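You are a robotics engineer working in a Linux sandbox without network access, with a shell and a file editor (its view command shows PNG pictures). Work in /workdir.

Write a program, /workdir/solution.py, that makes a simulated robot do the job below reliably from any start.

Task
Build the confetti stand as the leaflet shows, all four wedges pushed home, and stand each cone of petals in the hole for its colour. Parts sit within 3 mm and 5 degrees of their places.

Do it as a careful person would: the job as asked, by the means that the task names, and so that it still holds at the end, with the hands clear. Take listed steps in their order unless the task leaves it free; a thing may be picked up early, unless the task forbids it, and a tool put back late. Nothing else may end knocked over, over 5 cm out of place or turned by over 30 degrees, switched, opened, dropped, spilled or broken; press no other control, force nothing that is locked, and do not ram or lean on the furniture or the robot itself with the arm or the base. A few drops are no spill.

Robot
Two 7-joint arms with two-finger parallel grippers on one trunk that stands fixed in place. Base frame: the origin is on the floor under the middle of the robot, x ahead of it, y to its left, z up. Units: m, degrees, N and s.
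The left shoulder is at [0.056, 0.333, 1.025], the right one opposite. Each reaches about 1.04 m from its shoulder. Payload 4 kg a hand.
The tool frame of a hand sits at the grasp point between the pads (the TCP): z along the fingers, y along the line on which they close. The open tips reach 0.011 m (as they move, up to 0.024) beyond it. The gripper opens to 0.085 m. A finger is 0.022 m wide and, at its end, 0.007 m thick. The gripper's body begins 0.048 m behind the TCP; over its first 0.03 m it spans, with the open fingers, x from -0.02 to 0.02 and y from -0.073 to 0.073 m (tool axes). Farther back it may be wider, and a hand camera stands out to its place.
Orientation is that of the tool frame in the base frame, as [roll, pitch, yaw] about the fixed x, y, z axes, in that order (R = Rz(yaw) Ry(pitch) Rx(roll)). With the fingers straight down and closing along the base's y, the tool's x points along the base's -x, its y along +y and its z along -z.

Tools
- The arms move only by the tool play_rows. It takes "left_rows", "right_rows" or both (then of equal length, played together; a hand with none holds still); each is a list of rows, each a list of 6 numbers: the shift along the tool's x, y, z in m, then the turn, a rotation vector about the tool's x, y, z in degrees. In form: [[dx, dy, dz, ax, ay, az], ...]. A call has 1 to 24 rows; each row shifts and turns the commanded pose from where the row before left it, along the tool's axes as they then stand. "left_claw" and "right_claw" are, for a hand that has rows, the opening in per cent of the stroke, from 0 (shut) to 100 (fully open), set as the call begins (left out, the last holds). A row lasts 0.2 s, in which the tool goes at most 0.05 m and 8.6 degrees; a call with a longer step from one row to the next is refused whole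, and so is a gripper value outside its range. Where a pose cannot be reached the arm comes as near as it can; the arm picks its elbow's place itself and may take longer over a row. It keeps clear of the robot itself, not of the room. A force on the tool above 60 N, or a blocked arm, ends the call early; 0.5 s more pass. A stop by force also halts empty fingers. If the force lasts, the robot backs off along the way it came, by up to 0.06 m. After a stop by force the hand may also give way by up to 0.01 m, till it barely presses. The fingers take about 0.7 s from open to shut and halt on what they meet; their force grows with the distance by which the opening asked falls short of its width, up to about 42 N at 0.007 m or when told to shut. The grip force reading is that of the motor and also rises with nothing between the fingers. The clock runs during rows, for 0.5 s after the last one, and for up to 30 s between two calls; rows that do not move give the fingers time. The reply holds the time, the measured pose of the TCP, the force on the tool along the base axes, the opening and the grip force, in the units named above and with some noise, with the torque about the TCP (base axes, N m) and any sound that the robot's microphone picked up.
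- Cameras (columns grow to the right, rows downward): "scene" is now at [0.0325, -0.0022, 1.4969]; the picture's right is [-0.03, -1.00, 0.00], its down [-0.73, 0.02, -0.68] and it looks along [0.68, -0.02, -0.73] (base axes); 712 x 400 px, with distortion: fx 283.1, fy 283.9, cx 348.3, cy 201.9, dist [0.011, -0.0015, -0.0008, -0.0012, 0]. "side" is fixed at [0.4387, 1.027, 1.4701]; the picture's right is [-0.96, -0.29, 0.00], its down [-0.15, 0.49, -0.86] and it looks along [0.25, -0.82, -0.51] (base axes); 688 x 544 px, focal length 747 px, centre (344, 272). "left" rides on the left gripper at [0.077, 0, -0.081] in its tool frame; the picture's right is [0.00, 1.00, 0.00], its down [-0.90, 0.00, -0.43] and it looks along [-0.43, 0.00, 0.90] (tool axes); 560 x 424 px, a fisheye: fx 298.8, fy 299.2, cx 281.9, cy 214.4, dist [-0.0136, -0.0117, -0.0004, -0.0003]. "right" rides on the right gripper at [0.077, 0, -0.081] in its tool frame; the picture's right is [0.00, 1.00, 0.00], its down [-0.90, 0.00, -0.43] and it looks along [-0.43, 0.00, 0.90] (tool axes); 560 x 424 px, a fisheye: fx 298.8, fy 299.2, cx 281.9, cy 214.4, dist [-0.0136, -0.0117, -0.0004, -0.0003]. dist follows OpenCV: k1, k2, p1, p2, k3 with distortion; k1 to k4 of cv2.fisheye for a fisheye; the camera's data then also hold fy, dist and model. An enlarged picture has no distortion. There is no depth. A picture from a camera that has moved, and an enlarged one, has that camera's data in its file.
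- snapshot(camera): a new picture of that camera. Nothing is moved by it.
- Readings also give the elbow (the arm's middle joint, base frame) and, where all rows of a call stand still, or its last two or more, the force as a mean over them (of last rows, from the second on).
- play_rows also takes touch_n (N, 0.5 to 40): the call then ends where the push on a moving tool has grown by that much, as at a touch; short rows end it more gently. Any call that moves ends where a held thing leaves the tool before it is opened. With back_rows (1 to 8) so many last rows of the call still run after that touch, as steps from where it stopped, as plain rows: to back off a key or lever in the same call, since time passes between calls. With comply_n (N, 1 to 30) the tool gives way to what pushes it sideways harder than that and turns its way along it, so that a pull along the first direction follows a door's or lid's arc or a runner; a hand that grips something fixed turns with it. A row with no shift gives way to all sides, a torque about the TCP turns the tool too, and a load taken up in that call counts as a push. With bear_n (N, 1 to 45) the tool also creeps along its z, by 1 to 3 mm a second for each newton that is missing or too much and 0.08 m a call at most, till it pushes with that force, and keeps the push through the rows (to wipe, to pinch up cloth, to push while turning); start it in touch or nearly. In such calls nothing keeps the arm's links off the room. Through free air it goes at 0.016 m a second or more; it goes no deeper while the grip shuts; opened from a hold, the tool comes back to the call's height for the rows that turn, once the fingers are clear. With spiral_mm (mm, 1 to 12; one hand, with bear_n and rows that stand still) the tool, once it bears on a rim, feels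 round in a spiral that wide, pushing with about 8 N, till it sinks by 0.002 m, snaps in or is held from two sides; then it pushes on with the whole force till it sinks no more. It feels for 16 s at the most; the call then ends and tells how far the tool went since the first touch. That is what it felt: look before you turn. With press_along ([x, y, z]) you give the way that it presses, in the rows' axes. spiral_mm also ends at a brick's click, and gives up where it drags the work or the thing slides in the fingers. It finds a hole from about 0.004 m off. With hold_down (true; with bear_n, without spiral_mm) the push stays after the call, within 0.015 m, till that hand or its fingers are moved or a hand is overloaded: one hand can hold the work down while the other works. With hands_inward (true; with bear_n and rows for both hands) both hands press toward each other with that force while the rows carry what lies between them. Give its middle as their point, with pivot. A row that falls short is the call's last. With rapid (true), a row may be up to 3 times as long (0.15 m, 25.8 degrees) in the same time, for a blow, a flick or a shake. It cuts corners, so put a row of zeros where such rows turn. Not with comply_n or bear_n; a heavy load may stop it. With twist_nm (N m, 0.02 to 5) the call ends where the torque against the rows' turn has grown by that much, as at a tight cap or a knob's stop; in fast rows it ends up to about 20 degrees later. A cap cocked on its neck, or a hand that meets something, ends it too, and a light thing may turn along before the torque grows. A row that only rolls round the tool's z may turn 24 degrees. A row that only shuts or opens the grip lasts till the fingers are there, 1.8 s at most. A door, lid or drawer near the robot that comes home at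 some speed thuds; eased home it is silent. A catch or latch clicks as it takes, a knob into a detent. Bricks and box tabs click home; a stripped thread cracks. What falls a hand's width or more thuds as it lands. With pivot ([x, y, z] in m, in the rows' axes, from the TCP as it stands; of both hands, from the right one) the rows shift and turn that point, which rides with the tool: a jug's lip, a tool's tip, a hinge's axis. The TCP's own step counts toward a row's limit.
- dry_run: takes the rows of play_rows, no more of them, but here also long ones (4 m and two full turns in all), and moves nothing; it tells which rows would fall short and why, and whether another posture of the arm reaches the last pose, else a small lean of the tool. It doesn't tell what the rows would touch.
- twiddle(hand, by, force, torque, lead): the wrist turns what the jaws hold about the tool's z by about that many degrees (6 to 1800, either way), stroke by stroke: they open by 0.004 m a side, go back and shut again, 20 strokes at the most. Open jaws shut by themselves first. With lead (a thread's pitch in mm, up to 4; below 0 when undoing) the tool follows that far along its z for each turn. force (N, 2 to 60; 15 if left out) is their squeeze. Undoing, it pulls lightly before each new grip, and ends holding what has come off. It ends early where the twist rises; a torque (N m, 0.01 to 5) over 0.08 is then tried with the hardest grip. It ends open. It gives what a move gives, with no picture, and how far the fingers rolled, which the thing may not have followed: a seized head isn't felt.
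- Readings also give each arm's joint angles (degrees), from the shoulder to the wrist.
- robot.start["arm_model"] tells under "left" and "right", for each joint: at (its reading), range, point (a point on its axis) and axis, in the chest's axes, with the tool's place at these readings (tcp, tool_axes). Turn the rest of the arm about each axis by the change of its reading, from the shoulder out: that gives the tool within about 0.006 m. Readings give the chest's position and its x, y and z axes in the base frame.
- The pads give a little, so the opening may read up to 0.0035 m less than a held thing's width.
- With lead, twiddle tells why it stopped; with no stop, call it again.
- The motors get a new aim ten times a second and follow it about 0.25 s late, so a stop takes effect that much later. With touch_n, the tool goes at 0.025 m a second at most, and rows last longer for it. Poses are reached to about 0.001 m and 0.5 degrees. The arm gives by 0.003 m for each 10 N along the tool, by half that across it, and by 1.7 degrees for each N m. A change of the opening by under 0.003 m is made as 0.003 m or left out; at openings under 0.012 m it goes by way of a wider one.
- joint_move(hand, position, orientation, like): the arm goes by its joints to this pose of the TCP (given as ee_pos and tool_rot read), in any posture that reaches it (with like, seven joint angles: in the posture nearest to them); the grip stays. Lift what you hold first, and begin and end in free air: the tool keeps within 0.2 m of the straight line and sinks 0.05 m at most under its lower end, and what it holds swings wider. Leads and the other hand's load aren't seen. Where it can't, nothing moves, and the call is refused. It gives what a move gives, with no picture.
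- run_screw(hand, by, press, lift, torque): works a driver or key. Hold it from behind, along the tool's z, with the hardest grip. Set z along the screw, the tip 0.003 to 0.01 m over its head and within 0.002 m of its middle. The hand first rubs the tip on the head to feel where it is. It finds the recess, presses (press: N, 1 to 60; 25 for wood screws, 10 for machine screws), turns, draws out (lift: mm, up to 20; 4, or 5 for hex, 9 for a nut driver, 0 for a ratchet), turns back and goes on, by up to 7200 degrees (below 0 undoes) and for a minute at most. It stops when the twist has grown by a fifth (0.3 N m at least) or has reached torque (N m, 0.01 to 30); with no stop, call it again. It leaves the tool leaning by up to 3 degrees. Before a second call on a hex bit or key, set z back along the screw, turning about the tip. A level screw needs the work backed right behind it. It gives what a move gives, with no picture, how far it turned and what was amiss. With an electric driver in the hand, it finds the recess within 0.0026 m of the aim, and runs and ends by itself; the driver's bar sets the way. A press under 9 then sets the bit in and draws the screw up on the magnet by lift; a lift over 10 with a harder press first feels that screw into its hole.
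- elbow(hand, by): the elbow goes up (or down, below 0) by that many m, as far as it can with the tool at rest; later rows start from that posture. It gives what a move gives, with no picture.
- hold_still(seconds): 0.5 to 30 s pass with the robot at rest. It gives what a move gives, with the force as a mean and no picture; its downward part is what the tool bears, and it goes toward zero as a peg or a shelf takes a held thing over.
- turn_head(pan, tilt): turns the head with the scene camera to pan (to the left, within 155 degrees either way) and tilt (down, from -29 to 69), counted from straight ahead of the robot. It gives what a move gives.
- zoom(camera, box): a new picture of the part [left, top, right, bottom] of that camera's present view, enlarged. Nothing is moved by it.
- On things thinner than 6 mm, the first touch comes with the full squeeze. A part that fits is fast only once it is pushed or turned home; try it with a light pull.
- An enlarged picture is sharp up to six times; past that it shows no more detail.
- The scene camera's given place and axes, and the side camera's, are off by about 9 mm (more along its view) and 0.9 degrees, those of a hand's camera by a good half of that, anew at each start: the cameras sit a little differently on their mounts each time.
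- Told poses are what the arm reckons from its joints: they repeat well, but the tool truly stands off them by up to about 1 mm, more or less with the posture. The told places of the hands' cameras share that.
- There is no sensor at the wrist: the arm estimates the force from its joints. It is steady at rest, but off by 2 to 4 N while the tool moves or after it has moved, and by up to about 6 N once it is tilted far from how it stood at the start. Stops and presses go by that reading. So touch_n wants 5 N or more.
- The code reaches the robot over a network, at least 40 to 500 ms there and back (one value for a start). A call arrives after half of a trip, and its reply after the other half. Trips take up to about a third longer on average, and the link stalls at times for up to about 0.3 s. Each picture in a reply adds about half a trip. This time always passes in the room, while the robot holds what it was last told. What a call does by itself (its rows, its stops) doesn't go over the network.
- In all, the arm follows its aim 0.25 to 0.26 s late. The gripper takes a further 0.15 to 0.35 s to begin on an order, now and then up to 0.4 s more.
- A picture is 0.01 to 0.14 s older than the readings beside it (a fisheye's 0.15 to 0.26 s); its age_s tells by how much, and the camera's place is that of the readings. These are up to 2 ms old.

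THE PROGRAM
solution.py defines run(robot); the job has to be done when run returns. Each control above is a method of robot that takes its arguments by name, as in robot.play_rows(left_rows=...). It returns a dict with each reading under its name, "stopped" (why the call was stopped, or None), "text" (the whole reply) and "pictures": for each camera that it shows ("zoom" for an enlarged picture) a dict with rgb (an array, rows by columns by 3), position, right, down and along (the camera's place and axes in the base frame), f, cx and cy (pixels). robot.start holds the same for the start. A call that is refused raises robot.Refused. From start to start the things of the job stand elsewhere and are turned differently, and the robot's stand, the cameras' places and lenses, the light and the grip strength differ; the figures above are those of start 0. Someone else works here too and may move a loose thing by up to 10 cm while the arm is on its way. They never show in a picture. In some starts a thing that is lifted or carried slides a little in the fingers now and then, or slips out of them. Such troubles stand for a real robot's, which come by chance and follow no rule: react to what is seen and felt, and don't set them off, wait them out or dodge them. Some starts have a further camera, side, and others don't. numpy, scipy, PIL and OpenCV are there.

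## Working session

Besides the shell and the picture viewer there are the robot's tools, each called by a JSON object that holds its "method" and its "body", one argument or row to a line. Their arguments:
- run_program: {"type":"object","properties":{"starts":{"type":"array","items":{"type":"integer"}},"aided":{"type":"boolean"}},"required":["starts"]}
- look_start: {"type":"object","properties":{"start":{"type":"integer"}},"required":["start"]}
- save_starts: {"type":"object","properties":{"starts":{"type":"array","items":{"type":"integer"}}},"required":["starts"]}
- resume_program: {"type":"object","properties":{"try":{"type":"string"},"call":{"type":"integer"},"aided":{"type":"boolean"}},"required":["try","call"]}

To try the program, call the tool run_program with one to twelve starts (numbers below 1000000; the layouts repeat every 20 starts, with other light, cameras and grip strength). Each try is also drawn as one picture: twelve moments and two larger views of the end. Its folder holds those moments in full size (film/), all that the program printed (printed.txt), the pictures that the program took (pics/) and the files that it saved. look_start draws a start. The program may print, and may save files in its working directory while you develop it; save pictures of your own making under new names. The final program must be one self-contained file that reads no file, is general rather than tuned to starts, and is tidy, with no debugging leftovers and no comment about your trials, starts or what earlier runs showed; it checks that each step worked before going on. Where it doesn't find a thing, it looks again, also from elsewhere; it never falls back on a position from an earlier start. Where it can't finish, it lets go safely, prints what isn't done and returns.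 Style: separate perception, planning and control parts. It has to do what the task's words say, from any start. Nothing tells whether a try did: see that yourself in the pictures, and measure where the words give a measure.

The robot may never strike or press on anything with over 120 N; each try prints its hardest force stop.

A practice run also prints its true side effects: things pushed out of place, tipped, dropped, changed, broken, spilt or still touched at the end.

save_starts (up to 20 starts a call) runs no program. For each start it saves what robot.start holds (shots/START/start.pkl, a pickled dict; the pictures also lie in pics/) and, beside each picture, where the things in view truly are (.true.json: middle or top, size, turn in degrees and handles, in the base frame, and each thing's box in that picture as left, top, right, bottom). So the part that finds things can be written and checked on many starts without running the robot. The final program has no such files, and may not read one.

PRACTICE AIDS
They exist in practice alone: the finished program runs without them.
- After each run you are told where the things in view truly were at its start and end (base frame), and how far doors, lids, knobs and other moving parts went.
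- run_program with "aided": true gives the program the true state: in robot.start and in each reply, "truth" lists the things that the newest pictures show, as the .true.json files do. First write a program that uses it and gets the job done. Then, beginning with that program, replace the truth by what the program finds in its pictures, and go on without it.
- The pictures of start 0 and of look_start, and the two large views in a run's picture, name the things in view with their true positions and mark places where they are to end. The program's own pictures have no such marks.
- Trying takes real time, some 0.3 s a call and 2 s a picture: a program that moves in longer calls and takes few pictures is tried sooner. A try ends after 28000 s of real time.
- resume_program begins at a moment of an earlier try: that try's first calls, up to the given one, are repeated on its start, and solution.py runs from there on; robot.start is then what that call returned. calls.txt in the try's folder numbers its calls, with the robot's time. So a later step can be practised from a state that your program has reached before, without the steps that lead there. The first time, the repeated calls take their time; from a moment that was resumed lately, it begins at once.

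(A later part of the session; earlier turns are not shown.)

```bash
cd /workdir; cat dev/p4_control.py dev/p5_bench.py
```

```text
# ======================================================================================
# Control
# ======================================================================================

STROKE = 0.085
LIGHTEST_GRIP = 0.45                                 # N
LOAD_LEFT = "the held thing left"


class Mishap(Exception):
    """A step did not go as planned."""


class Arm:
    """One arm's latest readings, and what it holds."""

    def __init__(self, name, start):
        self.name, self.chain = name, Chain(start, name)
        self.offset = np.eye(4)                      # from the told pose to the one that the pictures show
        self.held, self.way, self.grip = None, None, None   # a thing, the Grip that took it, its pose in the tool frame
        self.read(start)
        self.aim = self.told

    def read(self, reply):
        reading = {key[len(self.name) + 1:]: value for key, value in reply.items() if key.startswith(self.name)}
        self.told = pose(Rotation.from_euler("xyz", reading["tool_rot"], degrees=True).as_matrix(), reading["ee_pos"])
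        self.q = np.radians(reading["joint angles"])
        self.gap, self.effort = reading["finger_gap"], reading["gripper_force"]
        self.set_offset(self.offset)

    def set_offset(self, offset):
        self.offset, self.T = offset, offset @ self.told
        if self.held is not None:
            self.held.T = self.T @ self.grip

    def hold(self, thing, way):
        self.held, self.way, self.grip = thing, way, inverse(self.T) @ thing.T

    def let_go(self):
        self.held, self.way, self.grip = None, None, None

    def miss_load(self):
        """Gives up what the hand held for lost, somewhere between here and where it came from."""
        thing, self.aim = self.held, self.told
        thing.lost_at, thing.T = thing.middle, thing.origin
        self.let_go()
        raise Mishap(f"the {thing.name} slipped out of the fingers")

    def spheres(self):
        return np.vstack([placed(self.T, hand_spheres(self.gap)), self.chain.spheres(self.q)])


class Machine:
    """Moves the arms and takes pictures."""

    def __init__(self, robot, things):
        self.robot = robot
        self.left, self.right = self.arms = [Arm(name, robot.start) for name in ("left", "right")]
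        self.planner = Planner(self.arms, things)
        self.lenses = {name: robot.start["pictures"][name] for name in ("scene", "left", "right")}
        self.mounts = {name: np.eye(4) for name in self.lenses}

    def _read(self, reply):
        for arm in self.arms:
            arm.read(reply)
        for arm in self.arms:
            told = f"({arm.name} hand): {LOAD_LEFT}" in (reply["stopped"] or "")
            if arm.held is not None and (told or arm.gap < 0.0015):
                arm.miss_load()
        return reply["stopped"]

    def play(self, arm, poses, rest=0, opening=None, **options):
        """Plays one row for each pose, then some that stand still. Returns why it was stopped, or None."""
        aims = [arm.aim] + [inverse(arm.offset) @ T for T in poses]
        aims += aims[-1:] * rest
        steps = [inverse(a) @ b for a, b in zip(aims, aims[1:])]
        rows = [[*step[:3, 3].tolist(), *np.degrees(rotvec(step[:3, :3])).tolist()] for step in steps]
        if opening is not None:
            options[arm.name + "_claw"] = float(np.clip(100 * opening / STROKE, 0, 100))
        stopped = None
        for part in np.array_split(rows, -(-len(rows) // 24)):
            stopped = stopped or self._read(self.robot.play_rows(**{arm.name + "_rows": part.tolist()}, **options))
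        if stopped and LOAD_LEFT in stopped and poses:      # an empty hand: what it touched has fallen away
            arm.aim = arm.told
            passed = np.argmin([apart(arm.T, T)[0] + 0.005 * apart(arm.T, T)[1] for T in poses])
            return self.play(arm, stride(arm.T, poses[passed], 0.02) + list(poses[passed + 1:]), rest, opening, **options)
        distance, angle = apart(aims[-1], arm.told)
        arm.aim = arm.told if stopped or distance > 0.9 * MM or angle > 0.45 else aims[-1]
        return stopped

    def line(self, arm, goal, step=0.02, **options):
        """A straight move that may be stopped."""
        return self.play(arm, stride(arm.offset @ arm.aim, goal, step, min(7.0, 300 * step)), **options)

    def go(self, arm, goal, step=0.02, **options):
        """A straight move that has to arrive."""
        self._arrive(arm, goal, self.line(arm, goal, step, **options))

    def feel(self, arm, goal, step, force=10):
        """A straight move that ends early where the tool is stopped twice in the same place. Returns whether it was."""
        for _ in range(4):
            before = arm.T
            if not self.line(arm, goal, step, rest=1, touch_n=force):
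                return False
            if apart(before, arm.T)[0] < 1.5 * MM:
                break
        return True

    def _arrive(self, arm, goal, stopped):
        def short(distance, angle):
            return apart(arm.T, goal)[0] > distance or apart(arm.T, goal)[1] > angle

        if not stopped and short(3 * MM, 1.5) and not short(0.04, 20):
            stopped = self.line(arm, goal, 0.01, rest=2)
        if stopped or short(5 * MM, 2.5):
            raise Mishap(f"the {arm.name} arm did not get there: {stopped or 'it fell short'}")

    def reach(self, arm, goal, rest=0, opening=None):
        """Goes to the goal through free air. Returns False, without moving, if there is no way."""
        poses = self.planner.route(arm, goal, 0.044 if arm.held is None else 0.032, opening or arm.gap)
        if poses is not None:
            far = apart(arm.T, goal)[0] > 0.15
            self._arrive(arm, goal, self.play(arm, poses, rest, opening))
            if far:
                arm.set_offset(np.eye(4))
        return poses is not None

    def travel(self, arm, goal, rest=0, opening=None):
        """Goes to the goal through free air, with the other arm sent home if it is in the way."""
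        if self.reach(arm, goal, rest, opening):
            return
        other = self.planner.other(arm)
        if other.held is not None or self.at_home(other) or not self.reach(other, HOME[other.name]) \
                or not self.reach(arm, goal, rest, opening):
            raise Mishap(f"no free way for the {arm.name} arm")

    def at_home(self, arm):
        distance, angle = apart(arm.T, HOME[arm.name])
        return distance < 0.01 and angle < 5

    def withdraw(self, arm):
        """Takes an empty hand back along its fingers, out of whatever it was doing."""
        if not self.at_home(arm):
            if arm.gap < 0.004:
                self.fingers(arm, 0.014)
            if self.planner.room(arm, [arm.T], [arm.q], arm.gap)[0] < 0.03:
                self.line(arm, arm.T @ shift(z=-0.06), 0.015)

    def stand_by(self, arm):
        """Takes a hand with its load toward its home without turning it, as far as there is a way."""
        for share in (0.8, 0.5):
            if self.reach(arm, pose(arm.T[:3, :3], blend(arm.T, HOME[arm.name], share)[:3, 3])):
                return

    def home(self, arm):
        """Parks the arm, and brings its joints back to their usual posture if they have drifted."""
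        goal = HOME[arm.name]
        if not self.at_home(arm):
            self.travel(arm, goal)
        usual = arm.chain.posture(goal)
        if np.abs(arm.q - usual).max() > np.radians(25):
            try:
                self._read(self.robot.joint_move(
                    hand=arm.name, position=goal[:3, 3].tolist(), like=np.degrees(usual).tolist(),
                    orientation=Rotation.from_matrix(goal[:3, :3]).as_euler("xyz", degrees=True).tolist()))
                arm.aim = arm.told
            except self.robot.Refused:
                pass

    def unwind(self, arm):
        """Lifts the hand and rolls its last joint to the middle of its range."""
        self.go(arm, shift(z=max(0, HOME[arm.name][2, 3] - arm.T[2, 3])) @ arm.T, 0.04)
        axis = arm.chain.forward(arm.q)[2][6]
        roll = -np.degrees(arm.q[6]) * np.sign(axis @ arm.T[:3, 2])
        start = arm.offset @ arm.aim
        self.play(arm, [start @ pose(rot_z(angle)) for angle in np.linspace(0, roll, 11)[1:]])

    def fingers(self, arm, opening):
        return self.play(arm, [], rest=1, opening=opening)

    def squeezes(self, arm):
        """Whether the fingers press on something, by the mean of a few readings."""
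        efforts = []
        for _ in range(3):
            self.play(arm, [], rest=1)
            efforts.append(arm.effort)
        return np.mean(efforts) > LIGHTEST_GRIP

    def pinch(self, arm, opening):
        """Closes on paper: to that opening, then afresh and ever a little further till the fingers just press."""
        for further in (0, 0.15, 0.3, 0.45, 0.7, 1.0):
            self.fingers(arm, opening - further * MM)
            if self.squeezes(arm):
                return
            self.fingers(arm, opening + 0.004)

    def face(self, pan, tilt):
        self._read(self.robot.turn_head(pan=pan, tilt=tilt))
        self.lenses["scene"] = self.robot.snapshot(camera="scene")["pictures"]["scene"]

    def eye(self, camera):
        """The pose of a camera."""
        if camera == "scene":
            return camera_pose(self.lenses["scene"]) @ self.mounts[camera]
        return getattr(self, camera).told @ HAND_CAMERA @ self.mounts[camera]

    def zoom(self, camera, points, margin=0.01):
        """An enlarged view of the points, or None if the camera doesn't have them in sight."""
        lens = self.lenses[camera]
        size = np.array(lens["rgb"].shape[1::-1])
        local = apply(inverse(self.eye(camera)), np.reshape(points, (-1, 3)))
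        off_axis = np.arctan2(np.linalg.norm(local[:, :2], axis=1), local[:, 2])
        spread = off_axis if lens.get("model") == "fisheye" else np.tan(np.minimum(off_axis, 1.3))
        pixels = lens["f"] * spread[:, None] * unit(local[:, :2]) + (lens["cx"], lens["cy"])
        slack = lens["f"] * margin / np.linalg.norm(local, axis=1).mean()
        low, high = np.maximum(pixels.min(0) - slack, 0), np.minimum(pixels.max(0) + slack, size)
        if np.any(high - low < 4):
            return None
        half = np.minimum(np.maximum((high - low) / 2, size / 14), size / 2)
        middle = np.clip((low + high) / 2, half, size - half)
        reply = self.robot.zoom(camera=camera, box=np.r_[np.ceil(middle - half), np.floor(middle + half)].tolist())
        offset = np.eye(4) if camera == "scene" else getattr(self, camera).offset
        return View(camera, reply["pictures"]["zoom"], offset, self.mounts[camera],
                    np.vstack([arm.spheres() for arm in self.arms]))


# ======================================================================================
# Keeping track of the things
# ======================================================================================

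SLIDING_IN_HAND = (4, 0.5, 4, 0.7, 4, 0.7)           # spreads for Freedom
ARM_ADRIFT = (1.2, 1.2, 1.2, 0.1, 0.1, 0.1)
FIRM_IN_HAND = (0.3, 0.15, 0.3, 0.15, 0.3, 0.15)
IN_PLACE = (0.5, 0.4, 0.2, 0.25, 0.1, 0.2)
NEAR, WIDE, DRIFTED = (2, 1.3, 0.8), (5, 3, 1.5, 0.8), (1.5, 0.8)   # how far (mm) the rounds of a fit look for edges
LANDMARKS = ("carrier", "base")                      # what the cameras are calibrated on
SEEN = 0.45                                          # the share of its edges by which a thing counts as seen


def around(point, half):
    return np.asarray(point) + half * np.vstack([np.eye(3), -np.eye(3)])


def surroundings(things, margin):
    """Points that span the things with a level margin."""
    corners = np.vstack([thing.corners for thing in things])
    return np.vstack([corners + (x, y, 0) for x in (-margin, margin) for y in (-margin, margin)])


class Bench:
    """Where the things are, in groups that stand together, and the looks that keep this up to date."""

    def __init__(self, robot):
        self.things, self.groups = [], []
        self.machine = Machine(robot, self.things)

    def add(self, group):
        self.things += group
        self.groups.append(group)
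        return group

    def named(self, name):
        return [thing for thing in self.things if thing.name == name]

    def group_of(self, thing):
        return next(group for group in self.groups if thing in group)

    def regroup(self, thing, carrier=None):
        """From now on the thing stands with the carrier, or alone."""
        self.group_of(thing).remove(thing)
        self.groups[:] = [group for group in self.groups if group]
        if carrier is None:
            self.groups.append([thing])
        else:
            self.group_of(carrier).append(thing)

    def others(self, things):
        return [thing for thing in self.things if thing not in things and not thing.lost]

    def present(self, thing):
        """The thing's group without those that are lost."""
        return [other for other in self.group_of(thing) if not other.lost]

    def views(self, cameras, *regions):
        views = [self.machine.zoom(camera, region) for camera in cameras for region in regions]
        return [view for view in views if view is not None]

    def hover(self, target, distance, downs=(80, 65, 50)):
        """Brings the camera of a free hand to where it sees the target. Returns a list with that camera, or without."""
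        machine = self.machine
        for arm in machine.arms[::1 if target[1] > 0 else -1]:
            choices = [(heading, down, distance) for down in downs for heading in (0, -35, 35, -70, 70)]
            T = None if arm.held else machine.planner.viewpoint(arm, target, choices)
            if T is not None and machine.reach(arm, T, rest=3):
                return [arm.name]
        return []

    def find_kit(self, turn):
        """Finds the carriers with their parts, if turned by less than turn, and calibrates the cameras on two of them."""
        machine, table = self.machine, self.machine.zoom("scene", TABLE_AREA)
        groups = {}
        for name, (shape, height, heading, parts) in KIT.items():
            level = flat(0, 0, TABLE + height, heading)
            group = [Thing(name, shape, level)] + [Thing(part, form, level @ place) for part, form, place in parts]
            share = locate([table], group, TABLE_SPOTS, 0.16, turn, 0.008, spread=(20, 20, 15, 0.8, 0.8, 5))
            if share < 0.25 and name in LANDMARKS:
                raise Mishap(f"the {name} is not to be seen")
            T = group[0].T
            move_all(group, flat(T[0, 3], T[1, 3], level[2, 3], yaw_of(T)) @ inverse(T))
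            groups[name] = group
        self.things.clear()
        self.groups.clear()
        for group in groups.values():
            self.add(group)

        pair = [groups[name] for name in LANDMARKS]
        region = np.vstack([thing.corners for group in pair for thing in group])
        views = [machine.zoom("scene", region, 0.04)]
        for arm, sign in ((machine.right, 1), (machine.left, -1)):
            for heading, down in ((70, 62), (30, 88), (-15, 72)):
                if any(machine.reach(arm, looking(region.mean(0), sign * heading, down, distance), rest=3)
                       for distance in (0.36, 0.40, 0.44)):
                    views += self.views([arm.name], region)
            machine.home(arm)
        mounts, share = calibrate(views, pair, self.things)
        if share < 0.55 or min(sum(view.camera == arm.name for view in views) for arm in machine.arms) < 2:
            raise Mishap("the cameras' pictures don't agree")
        machine.mounts.update(mounts)
        for group in self.groups:
            if group not in pair and not self.refind(group, 0.09, 25):
                raise Mishap(f"the {group[0].name} is not where it was")

    def find_wedges(self, count):
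        """Finds the wedges that lie on the table; those that don't show count as lost."""
        spots = wedge_spots(self.machine.zoom("scene", TABLE_AREA), self.things)[:count + 4]
        for _ in range(count):
            wedge = Thing("wedge", WEDGE, shift(z=TABLE))
            wedge.lost_at = np.array([0.6, -0.28, TABLE])
            while spots and wedge.lost:
                spot = spots.pop(0)
                if locate(self.views(["scene"], around(spot, 0.03)), [wedge], [spot], 0.012, 180, 0.002,
                          self.others([])) > 0.7:
                    wedge.lost_at = None
            self.add([wedge])

    def refind(self, group, span, turn, cameras=("scene",)):
        """Looks for a group of things near where it was, and returns whether it is seen."""
        known, before = [thing for thing in group if not thing.lost], [thing.T for thing in group]
        views = self.views(cameras, surroundings(known, span))
        staying = overall(adjust(views, known, [sliding(known, ON_TABLE)], self.others(known), NEAR)), known[0].T
        for view in views:
            view.explain(self.others(group))
        tolerance = np.clip(known[0].shape.radius / 15, 0.0025, 0.006)
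        moved = locate(views, known, [known[0].middle], span, turn, tolerance, self.others(known)) - 0.02, known[0].T
        share, T = max(staying, moved, key=lambda fit: fit[0])
        move = T @ inverse(before[group.index(known[0])]) if share > SEEN else np.eye(4)
        for thing, frame in zip(group, before):
            thing.T = move @ frame
        return share > SEEN

    def review(self):
        """Looks over all that no hand holds, follows what has been moved, and seeks what is lost."""
        for group in self.groups:
            first = group[0]
            if first.name not in RESTS and not self.refind(group, 0.12, 45) and len(group) > 1:
                self.refind(group, 0.12, 45, ["scene", *self.hover(first.middle, 0.4)])
        lost = [thing for thing in self.things if thing.lost]
        for thing in lost:
            self.retrace(thing)
        held = [arm.held for arm in self.machine.arms]
        for group in [group for group in self.groups if group[0].name != "base" and group[0] not in held + lost]:
            parts = [thing for thing in group if thing.name in RESTS and thing not in lost]
            if parts:
                views = self.views(["scene"], surroundings(group, 0.02))
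                support = adjust(views, parts, [sliding(parts, ON_TABLE)], self.others([]), NEAR)
                for part, (share, count) in support.items():
                    part.lost_at = part.middle if count > 60 and share < SEEN else None
        for thing in [thing for thing in self.things if thing.lost and thing not in lost]:
            self.retrace(thing)

    def retrace(self, thing):
        """Looks for a lost thing near where it was last and where it was taken from, and then all over the table."""
        before, places = thing.T, []
        for T in [before] + [thing.origin] * (thing.origin is not None and thing.origin is not before):
            middle = apply(T, thing.shape.middle)
            way = thing.lost_at - middle
            places.append((T, middle + way * min(0.5, 0.06 / (np.linalg.norm(way[:2]) + MM))))
        nearest_first = sorted(TABLE_SPOTS, key=lambda spot: np.linalg.norm(spot - thing.lost_at[:2]))
        places += [(before, np.r_[spot, TABLE]) for spot in [thing.lost_at[:2], *nearest_first]]
        if self.seek_wedge(thing) if thing.name == "wedge" else any(self.seek(thing, *place) for place in places):
            thing.lost_at = None
            if misplacement(thing, before).max() > 3 * MM:
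                self.regroup(thing)
        else:
            thing.T = before

    def seek(self, thing, standing, spot):
        """Looks round a spot for a plate or a cone, from the head and from above: as it stood, or however it fell."""
        scenery, radius, thing.T = self.others([thing]), thing.shape.radius, standing
        region = around(spot, radius + 0.12)
        region[:, 2] = np.clip(region[:, 2], TABLE, TABLE + 0.2)
        views = self.views(["scene"], region)
        cameras = self.hover(np.r_[spot[:2], TABLE + 0.04], 0.42)
        views += self.views(cameras, region)
        for view in views:
            view.explain(scenery, thing.paint)
        tolerance = min(0.006, radius / 18)
        fits = [(locate_fallen(views, thing, [standing], thing.middle, 0.02, 10, tolerance / 2, scenery, ANYHOW), thing.T)]
        if fits[0][0] < 0.82:
            rises = [TRAY_HEIGHT] * (thing.name == "cone") + [2, 18]
            starts = [flat(0, 0, TABLE + rise * MM, yaw_of(standing)) @ thing.shape.resting(up)
                      for up in RESTS[thing.name] for rise in rises] + [standing]
            fits.append((locate_fallen(views, thing, starts, spot, 0.14, 180, tolerance, scenery, ANYHOW, 0.78), thing.T))
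        share, thing.T = max(fits, key=lambda fit: fit[0])
        if share < 0.5:
            return False
        views = self.views(["scene", *cameras], surroundings([thing], 0.01))
        adjust(views, [thing], [sliding([thing], ANYHOW)], scenery, NEAR)
        if misplacement(thing, thing.laid).max() < 3.5 * MM:
            thing.T = thing.laid
        return thing.name != "sign" or face_sign(views[::-1], thing, scenery)

    def seek_wedge(self, wedge):
        """Looks for a wedge by its colour, from the head and then from above, and checks how it lies from close by."""
        scenery, last = self.others([wedge]), wedge.T

        def lying(views, spot):
            starts = [shift(z=spot[2] - 0.007) @ WEDGE.resting(up) for up in RESTS["wedge"]]
            return locate_fallen(views, wedge, [*starts, last], spot, 0.012, 180, 0.002, scenery, ON_TABLE)

        for place in [None, wedge.lost_at[:2], *TABLE_SPOTS]:
            cameras = ["scene"] if place is None else self.hover(np.r_[place, TABLE], 0.4)
            for view in self.views(cameras, TABLE_AREA if place is None else around(np.r_[place, TABLE], 0.22)):
                for spot in wedge_spots(view, scenery)[:4]:
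                    region = around(spot, 0.03)
                    views = self.views(["scene"], region)
                    views += self.views(self.hover(spot, 0.22), region)
                    share, level = lying(views, spot), wedge.T
                    askew = overall(adjust(views, [wedge], [sliding([wedge], ANYHOW)], scenery, WIDE))
                    if askew < share + 0.08:
                        wedge.T = level
                    if max(share, askew) > 0.55:
                        return True
        return False

    def measure(self, views, things, hand=None, free=(), slid=False):
        """Fits the things to the views, and with them where each hand truly is and how it holds its part.

        Free things may have left their group a little; with slid, a held part may be anywhere on the pads.
        As the edges of thin plates are easily mistaken for each other, the best of several fits is kept.
        """
        arms = [arm for arm in self.machine.arms
                if arm is hand or arm.held in things or any(view.camera == arm.name for view in views)]
        tools = {arm: Thing("tool", None, arm.T) for arm in arms}
        held = {arm.held: arm for arm in arms if arm.held in things}
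        groups = [group for group in self.groups if group[0] not in held and any(thing in things for thing in group)]
        expected = {item: item.T for item in [*views, *self.things, *tools.values()]}
        fits = []

        def put(poses):
            for item, T in poses.items():
                item.T = T

        def fit(reaches, apiece=False):
            freedoms = [Freedom([thing], (2, 2, 2, 1, 1, 1)) for thing in free]
            for arm, tool in tools.items():
                load = [arm.held] if arm.held in held else []
                freedoms.append(Freedom(load, SLIDING_IN_HAND if slid else FIRM_IN_HAND, tool))
                freedoms.append(Freedom([tool, *load, *(view for view in views if view.camera == arm.name)], ARM_ADRIFT, tool))
                freedoms[-1].moved = inverse(arm.told) @ tool.T
            for group in groups:
                freedoms.append(sliding(group, (4, 4, 0.1, 0, 0, 2 if len(group) > 1 else 5)))
                freedoms += [Freedom([thing], IN_PLACE) for thing in group[1:] if thing in things]
            if apiece:
                matches = [match for view in views for body in bodies for match in matches_alone(
                    view, body, self.others([]), 0 if body[0] in held and held[body[0]].name == view.camera else 0.008)]
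                adjust(views, things, freedoms, [], (10, 5, 2.5, 1.2), matches or [])
            support = adjust(views, things, freedoms, self.others([]), reaches)
            score = sum(count * (share - 0.4) for share, count in support.values())
            fits.append((score - 10 * len(fits), support, {item: item.T for item in expected}))
            fits.sort(key=lambda entry: -entry[0])

        bodies = [[part] for part in held] + [[thing for thing in group if thing in things] for group in groups]
        for start in ((NEAR,), (WIDE,), (DRIFTED, True)):
            put(expected)
            fit(*start)
        for part, arm in held.items() if slid else ():
            put(expected)
            own = [view for view in views if view.camera == arm.name] or views
            pads, span = arm.T @ pose(rot_x(90)), min(0.02, part.shape.radius / 3)
            move_all([part], search(views, [part], pads, span, 20, 0.002, self.others([part]))[0][1])
            fit(DRIFTED, True)
        put(fits[0][2])
        for arm, tool in tools.items():
            if arm.held in held:
                arm.grip = inverse(tool.T) @ arm.held.T
            arm.set_offset(tool.T @ inverse(arm.told))
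        return fits[0][1]
```

```bash
cd /workdir; sed -n 1,260p dev/p6_job.py
```

```text
# ======================================================================================
# Handling parts
# ======================================================================================

ENDS = {"left": 1, "right": -1}


def lose(thing, how):
    thing.lost_at = thing.middle
    return Mishap(f"the {thing.name} {how}")


class Hands:
    """Takes, passes, steers and puts down parts, each checked by sight and touch."""

    def __init__(self, bench):
        self.bench, self.machine, self.planner = bench, bench.machine, bench.machine.planner

    def holder(self):
        return next((arm for arm in self.machine.arms if arm.held is not None), None)

    def watch(self, arm, target):
        """Brings the other hand's camera to where it sees the target from the side; returns the cameras to use."""
        other = self.planner.other(arm)
        sign = -ENDS[other.name]
        choices = [(sign * heading, down, distance, sign * roll) for distance in (0.26, 0.34, 0.42)
                   for down in (30, 45, 60) for heading in (80, 60, 95) for roll in (45, 20)]
        T = self.planner.viewpoint(other, target, choices, [self.machine.eye("scene")[:3, 3]])
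        if T is not None and self.machine.reach(other, T, rest=2):
            return ["scene", arm.name, other.name]
        self.machine.home(other)
        return ["scene", arm.name]

    def take(self, arm, part, grip, lift=0.032):
        bench, machine = self.bench, self.machine
        machine.home(self.planner.other(arm))
        machine.travel(arm, grip.at(part.T, 1), rest=3, opening=grip.opening)
        region = np.vstack([part.corners, around(part.middle, 0.025)])
        if bench.measure(bench.views(["scene", arm.name], region), bench.present(part), arm)[part][0] < SEEN:
            raise lose(part, "is not where it was")
        machine.go(arm, grip.at(part.T, 0.6))
        try:
            self.close_on(arm, part, grip)
        except Mishap:
            part.lost_at = part.middle
            raise
        bench.regroup(part)
        part.origin = part.T
        machine.go(arm, shift(z=lift) @ arm.T, 0.008)

    def close_on(self, arm, part, grip):
        machine = self.machine
        machine.feel(arm, grip.at(part.T), 0.005)
        if apart(arm.T, grip.at(part.T))[0] > 0.003:
            raise Mishap(f"the fingers met something on the way to the {part.name}")
        (machine.pinch if grip.squeeze else machine.fingers)(arm, grip.squeeze)
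        if abs(arm.gap - grip.width) > (0.0035 if grip.squeeze == 0 else 0.002):
            machine.fingers(arm, grip.opening)
            raise Mishap(f"the fingers did not close on the {part.name}")
        part.T = shift(*arm.T[:3, 1] * (arm.T[:3, 1] @ (arm.T - grip.at(part.T))[:3, 3])) @ part.T
        arm.hold(part, grip)

    def release(self, arm, opening=None):
        part, grip = arm.held, arm.way
        arm.let_go()
        self.machine.fingers(arm, opening or grip.opening)
        self.machine.go(arm, shift(*part.T[:3, :3] @ grip.way_out) @ arm.T, 0.012)

    def check_load(self, arm, views, things=(), slid=True):
        """Measures how the arm holds its part, and where the things are that the part is to meet."""
        part = arm.held
        support = self.bench.measure(views, [part, *things], slid=slid)
        share = support.pop(part)[0]
        if arm.way.squeeze and share < 0.6 and not self.machine.squeezes(arm):
            arm.miss_load()
        if share < SEEN:
            raise Mishap(f"the {part.name} is not in the hand as it was")
        if things and overall(support) < SEEN:
            raise Mishap("the stand is not where it was")

    def fetch(self, parts, uses, seat, spares=(), lift=0.032):
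        """Gets one of the parts into a hand with one of the uses (arm, grip), if need be by way of the other hand."""
        if self.holder() is None:
            choice = self.planner.pick(parts, uses, seat) or self.planner.pick_to_pass(parts, uses, spares)
            if choice is None:
                if parts and spares:
                    self.pull_clear(parts[0], spares)
                raise Mishap("the hands can't get at the part" if parts else "the part is not to be seen")
            arm, grip, part, part.T = choice
            self.take(arm, part, grip, lift)
        arm = self.holder()
        if spares and (arm, arm.way) not in uses:
            self.hand_over(arm, uses)
        return self.holder()

    def pull_clear(self, part, spares):
        """Drags a plate that the fingers can't get round to a freer place. It has to be looked for afresh then."""
        machine, clearing = self.machine, self.planner.clearing(part, spares)
        part.lost_at = part.middle
        if clearing is None:
            return
        arm, start, end = clearing
        machine.home(self.planner.other(arm))
        machine.travel(arm, shift(z=0.04) @ start, opening=PULLING_GAP)
        machine.feel(arm, shift(z=0.002) @ start, 0.005)
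        down = (-start[2, :3]).tolist()
        machine.play(arm, [], rest=6, bear_n=10, press_along=down)
        machine.line(arm, end @ inverse(start) @ arm.T, 0.006, bear_n=10, press_along=down)
        part.T = end @ inverse(start) @ part.laid
        part.lost_at = part.middle
        machine.go(arm, shift(z=0.05) @ arm.T)

    def hand_over(self, giver, uses):
        bench, machine, part, taker = self.bench, self.machine, giver.held, self.planner.other(giver)
        machine.home(taker)
        for taking, turn, meeting in itertools.islice(self.planner.meetings(giver, giver.way, part, uses), 6):
            if machine.reach(giver, meeting @ inverse(giver.grip @ turn), rest=2):
                break
        else:
            raise Mishap(f"the hands can't meet over the {part.name}")
        part.T = part.T @ turn
        giver.hold(part, giver.way.turned(inverse(turn)))
        self.check_load(giver, bench.views(["scene", giver.name], surroundings([part], 0.02)))
        machine.go(giver, meeting @ inverse(giver.grip))
        machine.travel(taker, taking.at(part.T, 1), rest=3, opening=taking.opening)
        self.check_load(giver, bench.views(["scene", "left", "right"], part.corners))
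        machine.go(taker, taking.at(part.T, 0.6))
        self.close_on(taker, part, taking)
        self.release(giver)
        machine.home(giver)

    def line_up(self, arm, goal, cameras, spots, size, things, tolerance):
        """Steers the held part to goal() by sight till it is within the tolerance (mm) along each axis.

        The cameras look at the spots of the part, both where they are and where they are to be.
        """
        part = arm.held
        for attempt in range(5):
            regions = [np.vstack([around(apply(T, spot), size) for T in (part.T, goal())]) for spot in spots]
            self.check_load(arm, self.bench.views(cameras, *regions), things, slid=attempt == 0)
            if np.all(misplacement(part, goal()) < np.array(tolerance) * MM):
                return
            self.machine.go(arm, goal() @ inverse(arm.grip), 0.006, rest=2)

    def lower(self, arm, seat, stand):
        """Lowers the held plate into its seat and lets go. Returns the cameras that see it there.

        A plate that has gone in some way is never pulled back, as it might take the stand with it.
        """
        machine, part = self.machine, arm.held
        handling = HANDLING[part.name]

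        def over(height, aside=0.0):
            return shift(z=handling.depth + height) @ seat() @ shift(y=aside)

        machine.travel(arm, over(0.032) @ inverse(arm.grip), rest=2)
        cameras = self.watch(arm, apply(over(0.008), handling.joints[0 if arm.name == "left" else -1]))
        for aside in (0, 0.7 * MM, -0.7 * MM):
            self.line_up(arm, lambda: over(0.004), cameras, handling.joints, 0.045, stand, handling.tolerance)
            machine.go(arm, over(0.002, aside) @ inverse(arm.grip), 0.003)
            machine.feel(arm, over(-handling.depth + handling.short, aside) @ inverse(arm.grip), 0.003)
            if part.T[2, 3] - seat()[2, 3] < 0.45 * handling.depth:
                self.release(arm)
                return cameras
            machine.go(arm, shift(z=over(0.010)[2, 3] - part.T[2, 3]) @ arm.T, 0.005, rest=2)
        raise Mishap(f"the {part.name} did not go in")

    def set_down(self, arm, spot):
        """Lays the held part down at that pose."""
        part = arm.held
        self.machine.travel(arm, shift(z=0.1 if part.name == "cone" else 0.025) @ spot @ inverse(arm.grip))
        self.machine.feel(arm, shift(z=0.0015) @ spot @ inverse(arm.grip), 0.004, 8)
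        self.release(arm)
        part.T = spot

    def put_back(self, arm):
        """Lays the held part where it came from; where the hand can't, it lowers it till it rests on something."""
        part, carrier = arm.held, self.bench.named("carrier")[0]
        if self.planner.fit(arm, arm.way, part, part.origin) > -MM:
            return self.set_down(arm, part.origin)
        self.machine.reach(arm, shift(*(carrier.middle - part.middle)[:2]) @ arm.T)
        self.machine.feel(arm, shift(z=TABLE - part.corners[:, 2].min()) @ arm.T, 0.005, 8)
        self.release(arm)
        part.lost_at = part.middle

    def wedge_for(self, arm, grip, wedges):
        """One of the wedges that the arm can take with that grip. If there is none, one is laid out for it."""
        def handy(part, T, up):
            if up == UPRIGHT:
                return self.planner.fit(arm, grip, part, T)
            return max(self.planner.fit(self.machine.right, tipper, part, T) for tipper in wedge_grips_to_tip(up)[1])

        for _ in range(5):
            wedges = sorted((part for part in wedges if part.up in RESTS["wedge"]),
                            key=lambda part: RESTS["wedge"].index(part.up))
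            eases = [handy(part, part.T, UPRIGHT) if part.up == UPRIGHT else -1 for part in wedges]
            if max(eases, default=0) > 1.5 * MM:
                return wedges[np.argmax(eases)]
            move = next(filter(None, (self._wedge_move(part, wedges, handy) for part in wedges)), None)
            if move is None:
                break
            mover, part, taking, putting, spot = move
            self.take(mover, part, taking)
            mover.way = putting
            self.set_down(mover, spot)
        raise Mishap("the hands can't get at a wedge" if wedges else "no wedge is to be seen")

    def _wedge_move(self, part, wedges, handy):
        """An arm, grips and a spot on the empty carrier that leave the wedge nearer to upright, or handier."""
        planner, carrier = self.planner, self.bench.named("carrier")[0]
        others = [wedge.middle for wedge in wedges if wedge is not part]
        spots = [carrier.T @ shift(0.015, y, 0.006) for y in (-0.02, 0.05, -0.07)]
        spot = next((T for T in spots if all(np.linalg.norm(T[:3, 3] - other) > 0.06 for other in others)), spots[0])
        ways = [wedge_grips_to_tip(part.up)] * (part.up != UPRIGHT) + [(part.up, list(wedge_grips_from_above(part.up)))]
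        for up, grips in ways:
            lying = [spot @ pose(rot_z(yaw)) @ WEDGE.resting(up) for yaw in range(0, 360, 30)]
            lying = [(ease, T) for T in lying if (ease := handy(part, T, up)) > 0]
            for arm in self.machine.arms[::-1]:
                moves = []
                for grip in grips:
                    if (taking := planner.fit(arm, grip, part, part.T)) > 0:
                        putting = grip.leaving(35 * np.array(up))
                        moves += [(taking + ease + laying, (arm, part, grip, putting, T)) for ease, T in lying
                                  if (laying := planner.fit(arm, putting, part, shift(z=0.003) @ T)) > 0]
                if moves:
                    return max(moves, key=lambda move: move[0])[1]
        return None


# ======================================================================================
# The job
# ======================================================================================

class Job:
    """The steps of the leaflet, one after the other."""
    ATTEMPTS = 7
    STEPS = {"finding the kit": ("survey",),
             **{f"the {end} side": ("side", end) for end in ENDS},
             "the front rail": ("rail",),
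             **{f"the {tier} shelf": ("shelf", tier) for tier in ("upper", "lower")},
             **{f"the {tier} {end} wedge": ("wedge", tier, end)
                for end in ("right", "left") for tier in ("upper", "lower")},
             "the sign": ("sign",),
             **{f"cone {k + 1} from the right on the {tier} shelf": ("cone", tier, y)
                for tier in ("upper", "lower") for k, y in enumerate(HOLES[::-1])}}

    def __init__(self, robot):
        self.bench = Bench(robot)
        self.hands, self.machine, self.planner = Hands(self.bench), self.bench.machine, self.bench.machine.planner
        self.pattern = {}                            # the colour for each hole
        self.done = {}                               # for each step that is done, its part
        self.attempt, self.upset = 0, False

    def run(self):
        """Takes the steps in order; only a cone may be left for a second round."""
        for _ in range(2):
            if not all(self.step(title) or self.STEPS[title][0] == "cone" for title in self.missing()) or self.inspect():
                break
```

```bash
cd /workdir; sed -n 260,500p dev/p6_job.py
```

```text
                break
        self.finish()
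        print("Not done: " + ", ".join(self.missing()) if self.missing() else "The stand is built and filled.")

    def missing(self):
        return [title for title, step in self.STEPS.items() if step not in self.done]

    def step(self, title):
        """Tries a step till it is done, with a fresh look after each mishap. Returns whether it is."""
        step = self.STEPS[title]
        for self.attempt in range(self.ATTEMPTS):
            try:
                if self.upset:
                    self.recover()
                self.done[step], self.upset = getattr(self, step[0])(*step[1:]), False
                return True
            except Exception as trouble:
                self.upset = True
                print(f"{title}: {trouble}")
        return False

    def recover(self):
        machine, holder = self.machine, self.hands.holder()
        free = [arm for arm in machine.arms if arm is not holder]
        for arm in free:
            machine.withdraw(arm)
        for arm in free:
            machine.home(arm)
        if holder is not None and holder.held.name in ("wedge", "cone"):
            self.hands.put_back(holder)
            machine.home(holder)
        elif holder is not None:
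            machine.stand_by(holder)
        if ("survey",) in self.done:
            self.bench.review()

    def finish(self):
        """Lets go of what is still held and takes both hands away."""
        for arm in self.machine.arms * 2:
            try:
                if arm.held is not None:
                    self.hands.put_back(arm)
                self.machine.withdraw(arm)
                self.machine.home(arm)
            except Exception as trouble:
                print(f"leaving: {trouble}")

    # ---- looking round ----

    def survey(self):
        """Finds everything and reads the colours. Returns the base."""
        bench, machine = self.bench, self.machine
        bench.add([Thing("unseen", Shape([box((-300, 300), (-600, 600), (0, 220))], spacing=200), shift(0.8, 0, TABLE))])
        for arm in machine.arms:
            if not self.attempt:
                machine.unwind(arm)
        for arm in machine.arms:
            machine.home(arm)
        machine.face(*((0, 43), (3, 47), (-3, 40))[self.attempt % 3])
        bench.find_kit(45 if self.attempt < 3 else 90)
        bench.find_wedges(4)
        sign, leaflet, cones = bench.named("sign")[0], bench.named("leaflet")[0], bench.named("cone")
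        face_sign(bench.views(["scene"], sign.corners), sign, bench.others([sign]))

        def read(cameras_for):
            for view in bench.views(cameras_for(leaflet.middle, (35, 50)), leaflet.corners):
                adjust([view], [leaflet], [Freedom([leaflet], (5, 5, 2, 0.3, 0.3, 2))], bench.things)
                self.pattern = read_leaflet(view, leaflet, bench.others([leaflet]))
            for view in bench.views(cameras_for(cones[4].T[:3, 3], (80, 65)), surroundings(cones, 0)):
                read_cones(view, cones)
            return self.pattern and sorted(self.pattern.values()) == sorted(str(cone.paint) for cone in cones)

        if not read(lambda *_: ["scene"]) and not read(lambda target, downs: bench.hover(target, 0.38, downs)):
            raise Mishap("the cones' colours don't match the leaflet's")
        return bench.named("base")[0]

    def inspect(self):
        """Looks over the finished stand. A cone that is out of its hole is to be done again."""
        try:
            for arm in self.machine.arms:
                self.machine.home(arm)
            stand = self.stand()
            support = self.bench.measure(self.bench.views(["scene"], surroundings(stand, 0.01)), stand)
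        except Exception as trouble:
            print(f"the last look: {trouble}")
            return True
        for step, part in list(self.done.items()):
            if step[0] == "cone" and support[part][0] < 0.3 and support[part][1] > 40:
                del self.done[step]
                part.lost_at, self.upset = part.middle, True
        return not self.missing()

    def stand(self):
        return self.bench.present(self.done["survey", ])

    def loose(self, name):
        return [thing for thing in self.bench.named(name) if thing not in self.done.values() and not thing.lost]

    def between_sides(self, x, z):
        """The level pose midway between the same spot (mm) of both sides."""
        left, right = (apply(self.done["side", end].T, np.array([x, 0, z]) * MM) for end in ENDS)
        return flat(*(left + right) / 2, np.degrees(np.arctan2(right[0] - left[0], left[1] - right[1])))

    def settle(self, part, seat, cameras):
        """Checks that a part that has been let go sits in its seat, from now on with the stand. Returns the part."""
        part.T = seat
        self.bench.regroup(part, self.done["survey", ])
        views = self.bench.views(cameras, np.vstack([part.corners, around(part.middle, 0.03)]))
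        share = self.bench.measure(views, self.stand(), free=[part])[part][0]
        sits = apart(part.T, seat)[0] < 0.005 if part.name == "cone" else misplacement(part, seat).max() < 0.003
        if share < SEEN or not sits:
            raise lose(part, "does not sit in its place")
        return part

    # ---- the plates ----

    def plate(self, name, seat, order):
        handling = HANDLING[name]
        uses = [(getattr(self.machine, hand), grip) for hand, grip in handling.uses]
        arm = self.hands.fetch(sorted(self.loose(name), key=order), uses, seat(), handling.spares)
        part, cameras = arm.held, self.hands.lower(arm, seat, self.stand())
        return self.settle(part, seat(), cameras)

    def side(self, end):
        base = self.done["survey", ]
        return self.plate("side", lambda: base.T @ shift(y=ENDS[end] * SPAN * MM), lambda side: -side.middle[1])

    def rail(self):
        return self.plate("rail", lambda: self.between_sides(RAIL_NOTCH[0], RAIL_NOTCH[1] - BOARD_NOTCH_DEPTH), id)

    def shelf(self, tier):
        x, shoulder = TIERS[tier]
        return self.plate("shelf", lambda: shift(z=(SHELF_THICKNESS - TAB_HEIGHT) * MM)
                          @ self.between_sides(x, shoulder + TAB_HEIGHT), lambda shelf: shelf.middle[0])

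    def sign(self):
        return self.plate("sign", lambda: self.between_sides(SIGN_NOTCH[0], SIGN_NOTCH[1] - BOARD_NOTCH_DEPTH), id)

    # ---- the wedges ----

    def wedge(self, tier, end):
        arm, side = getattr(self.machine, end), self.done["side", end]
        (x, shoulder), heading = TIERS[tier], 0 if end == "right" else 180

        def seat():
            return side.T @ flat(x * MM, ENDS[end] * 4.5 * MM, (shoulder + SHELF_THICKNESS) * MM, heading)

        def started(wedge):
            inside = inverse(seat()) @ wedge.T
            return np.all(np.abs(inside[:3, 3] - (0, -0.007, 0)) < (0.003, 0.011, 0.003)) and apart(inside, np.eye(4))[1] < 25

        part = next(filter(started, self.loose("wedge")), None)
        lean = next((lean for lean in (25, 35)
                     if self.planner.fit(arm, wedge_grip(heading, lean), part, shift(z=0.02) @ seat()) > 3 * MM), 45)
        cameras = ["scene", end]
        if part is None:
            grip = wedge_grip(heading, lean)
            part = self.hands.wedge_for(arm, grip, self.loose("wedge"))
            self.hands.take(arm, part, grip)
            cameras = self.start_wedge(arm, seat, [side, self.done["shelf", tier]])
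        self.pinch_wedge(arm, part, seat(), wedge_grip(heading, lean, y=-1.4, width=21, opening=58))
        return self.settle(part, seat(), cameras)

    def start_wedge(self, arm, seat, things):
        """Puts the tip of the held wedge into its hole and lets go. Returns the cameras that see it there."""
        hands, machine, part = self.hands, self.machine, arm.held
        machine.travel(arm, seat() @ shift(0, -0.028, 0.014) @ inverse(arm.grip), rest=2)
        cameras = hands.watch(arm, seat()[:3, 3])
        for _ in range(3):
            hands.line_up(arm, lambda: seat() @ shift(0, -0.021, 0.0015), cameras, [(0, 0.009, 0.004)], 0.032, things,
                          (0.9, 1.5, 1.2))
            machine.feel(arm, seat() @ shift(0, -0.0145, 0.001) @ inverse(arm.grip), 0.002, 8)
            if (inverse(seat()) @ part.T)[1, 3] > -0.0165:
                hands.release(arm, 0.016)
                return cameras
            machine.go(arm, seat() @ shift(0, -0.026, 0.005) @ inverse(arm.grip), 0.004, rest=2)
        raise Mishap("the wedge did not go into its hole")

    def pinch_wedge(self, arm, part, seat, pinch):
        """Pushes a wedge home by closing the fingers on its head and on the far side of the tab."""
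        machine = self.machine
        machine.travel(arm, pinch.at(seat, 1), opening=pinch.opening)
        machine.feel(arm, pinch.at(seat), 0.005)
        if apart(arm.T, pinch.at(seat))[0] > 0.003:
            raise lose(part, "is in the way of the fingers")
        for opening in (0.048, 0.040, 0.032, 0.026, 0):
            machine.fingers(arm, opening)
        machine.play(arm, [], rest=3)
        gap = arm.gap
        machine.fingers(arm, max(0.032, gap + 0.008))
        machine.go(arm, pinch.at(seat, 1), 0.012)
        if abs(gap - pinch.width) > 0.0012:
            raise lose(part, "did not go home")

    # ---- the cones ----

    def cone(self, tier, y):
        """Stands a cone of the right colour in the hole, and lifts and sets it again as long as it leans."""
        arm, shelf = self.machine.left, self.done["shelf", tier]

        def seat():
            return shelf.T @ shift(0, y * MM, CONE_PROUD["shelf"] * MM)

        cones = [cone for cone in self.loose("cone") if cone.paint == self.pattern[tier, y]]
        part = next((cone for cone in cones if apart(cone.T, seat())[0] < 0.008), None)
        slants = self.planner.cone_slants(arm, seat(), [part])
        for lean in (3.0, 3.5, 4.0, 4.5):
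            if part is None:
                part = self.hands.fetch(cones, [(arm, cone_grip(*slant)) for slant in slants], seat(), lift=0.10).held
                self.machine.travel(arm, shift(z=0.10) @ seat() @ inverse(arm.grip), rest=2)
                self.sight_cone(arm, seat, shelf, 0.09)
            else:
                upright = inverse(part.T) @ pose(seat()[:3, :3], part.T[:3, 3])
                self.hands.take(arm, part, cone_grip(*slants[0], opening=48).turned(upright), 0.016)
            self.machine.go(arm, shift(z=0.016) @ seat() @ inverse(arm.grip), 0.008, rest=2)
            self.sight_cone(arm, seat, shelf, 0.008)
            self.hands.release(arm, 0.047)
            if self.settle(part, seat(), ["scene", arm.name]).T[2, 2] > np.cos(np.radians(lean)):
                return part
        raise Mishap("the cone leans")

    def sight_cone(self, arm, seat, shelf, height):
        """Looks at the held cone and its hole, and brings it to that height straight over its seat."""
        region = np.vstack([arm.held.corners, around(seat()[:3, 3], 0.04)])
        self.hands.check_load(arm, self.bench.views(["scene", arm.name], region), [shelf])
        self.machine.go(arm, shift(z=height) @ seat() @ inverse(arm.grip), 0.005, rest=1)


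def run(robot):
    Job(robot).run()
```

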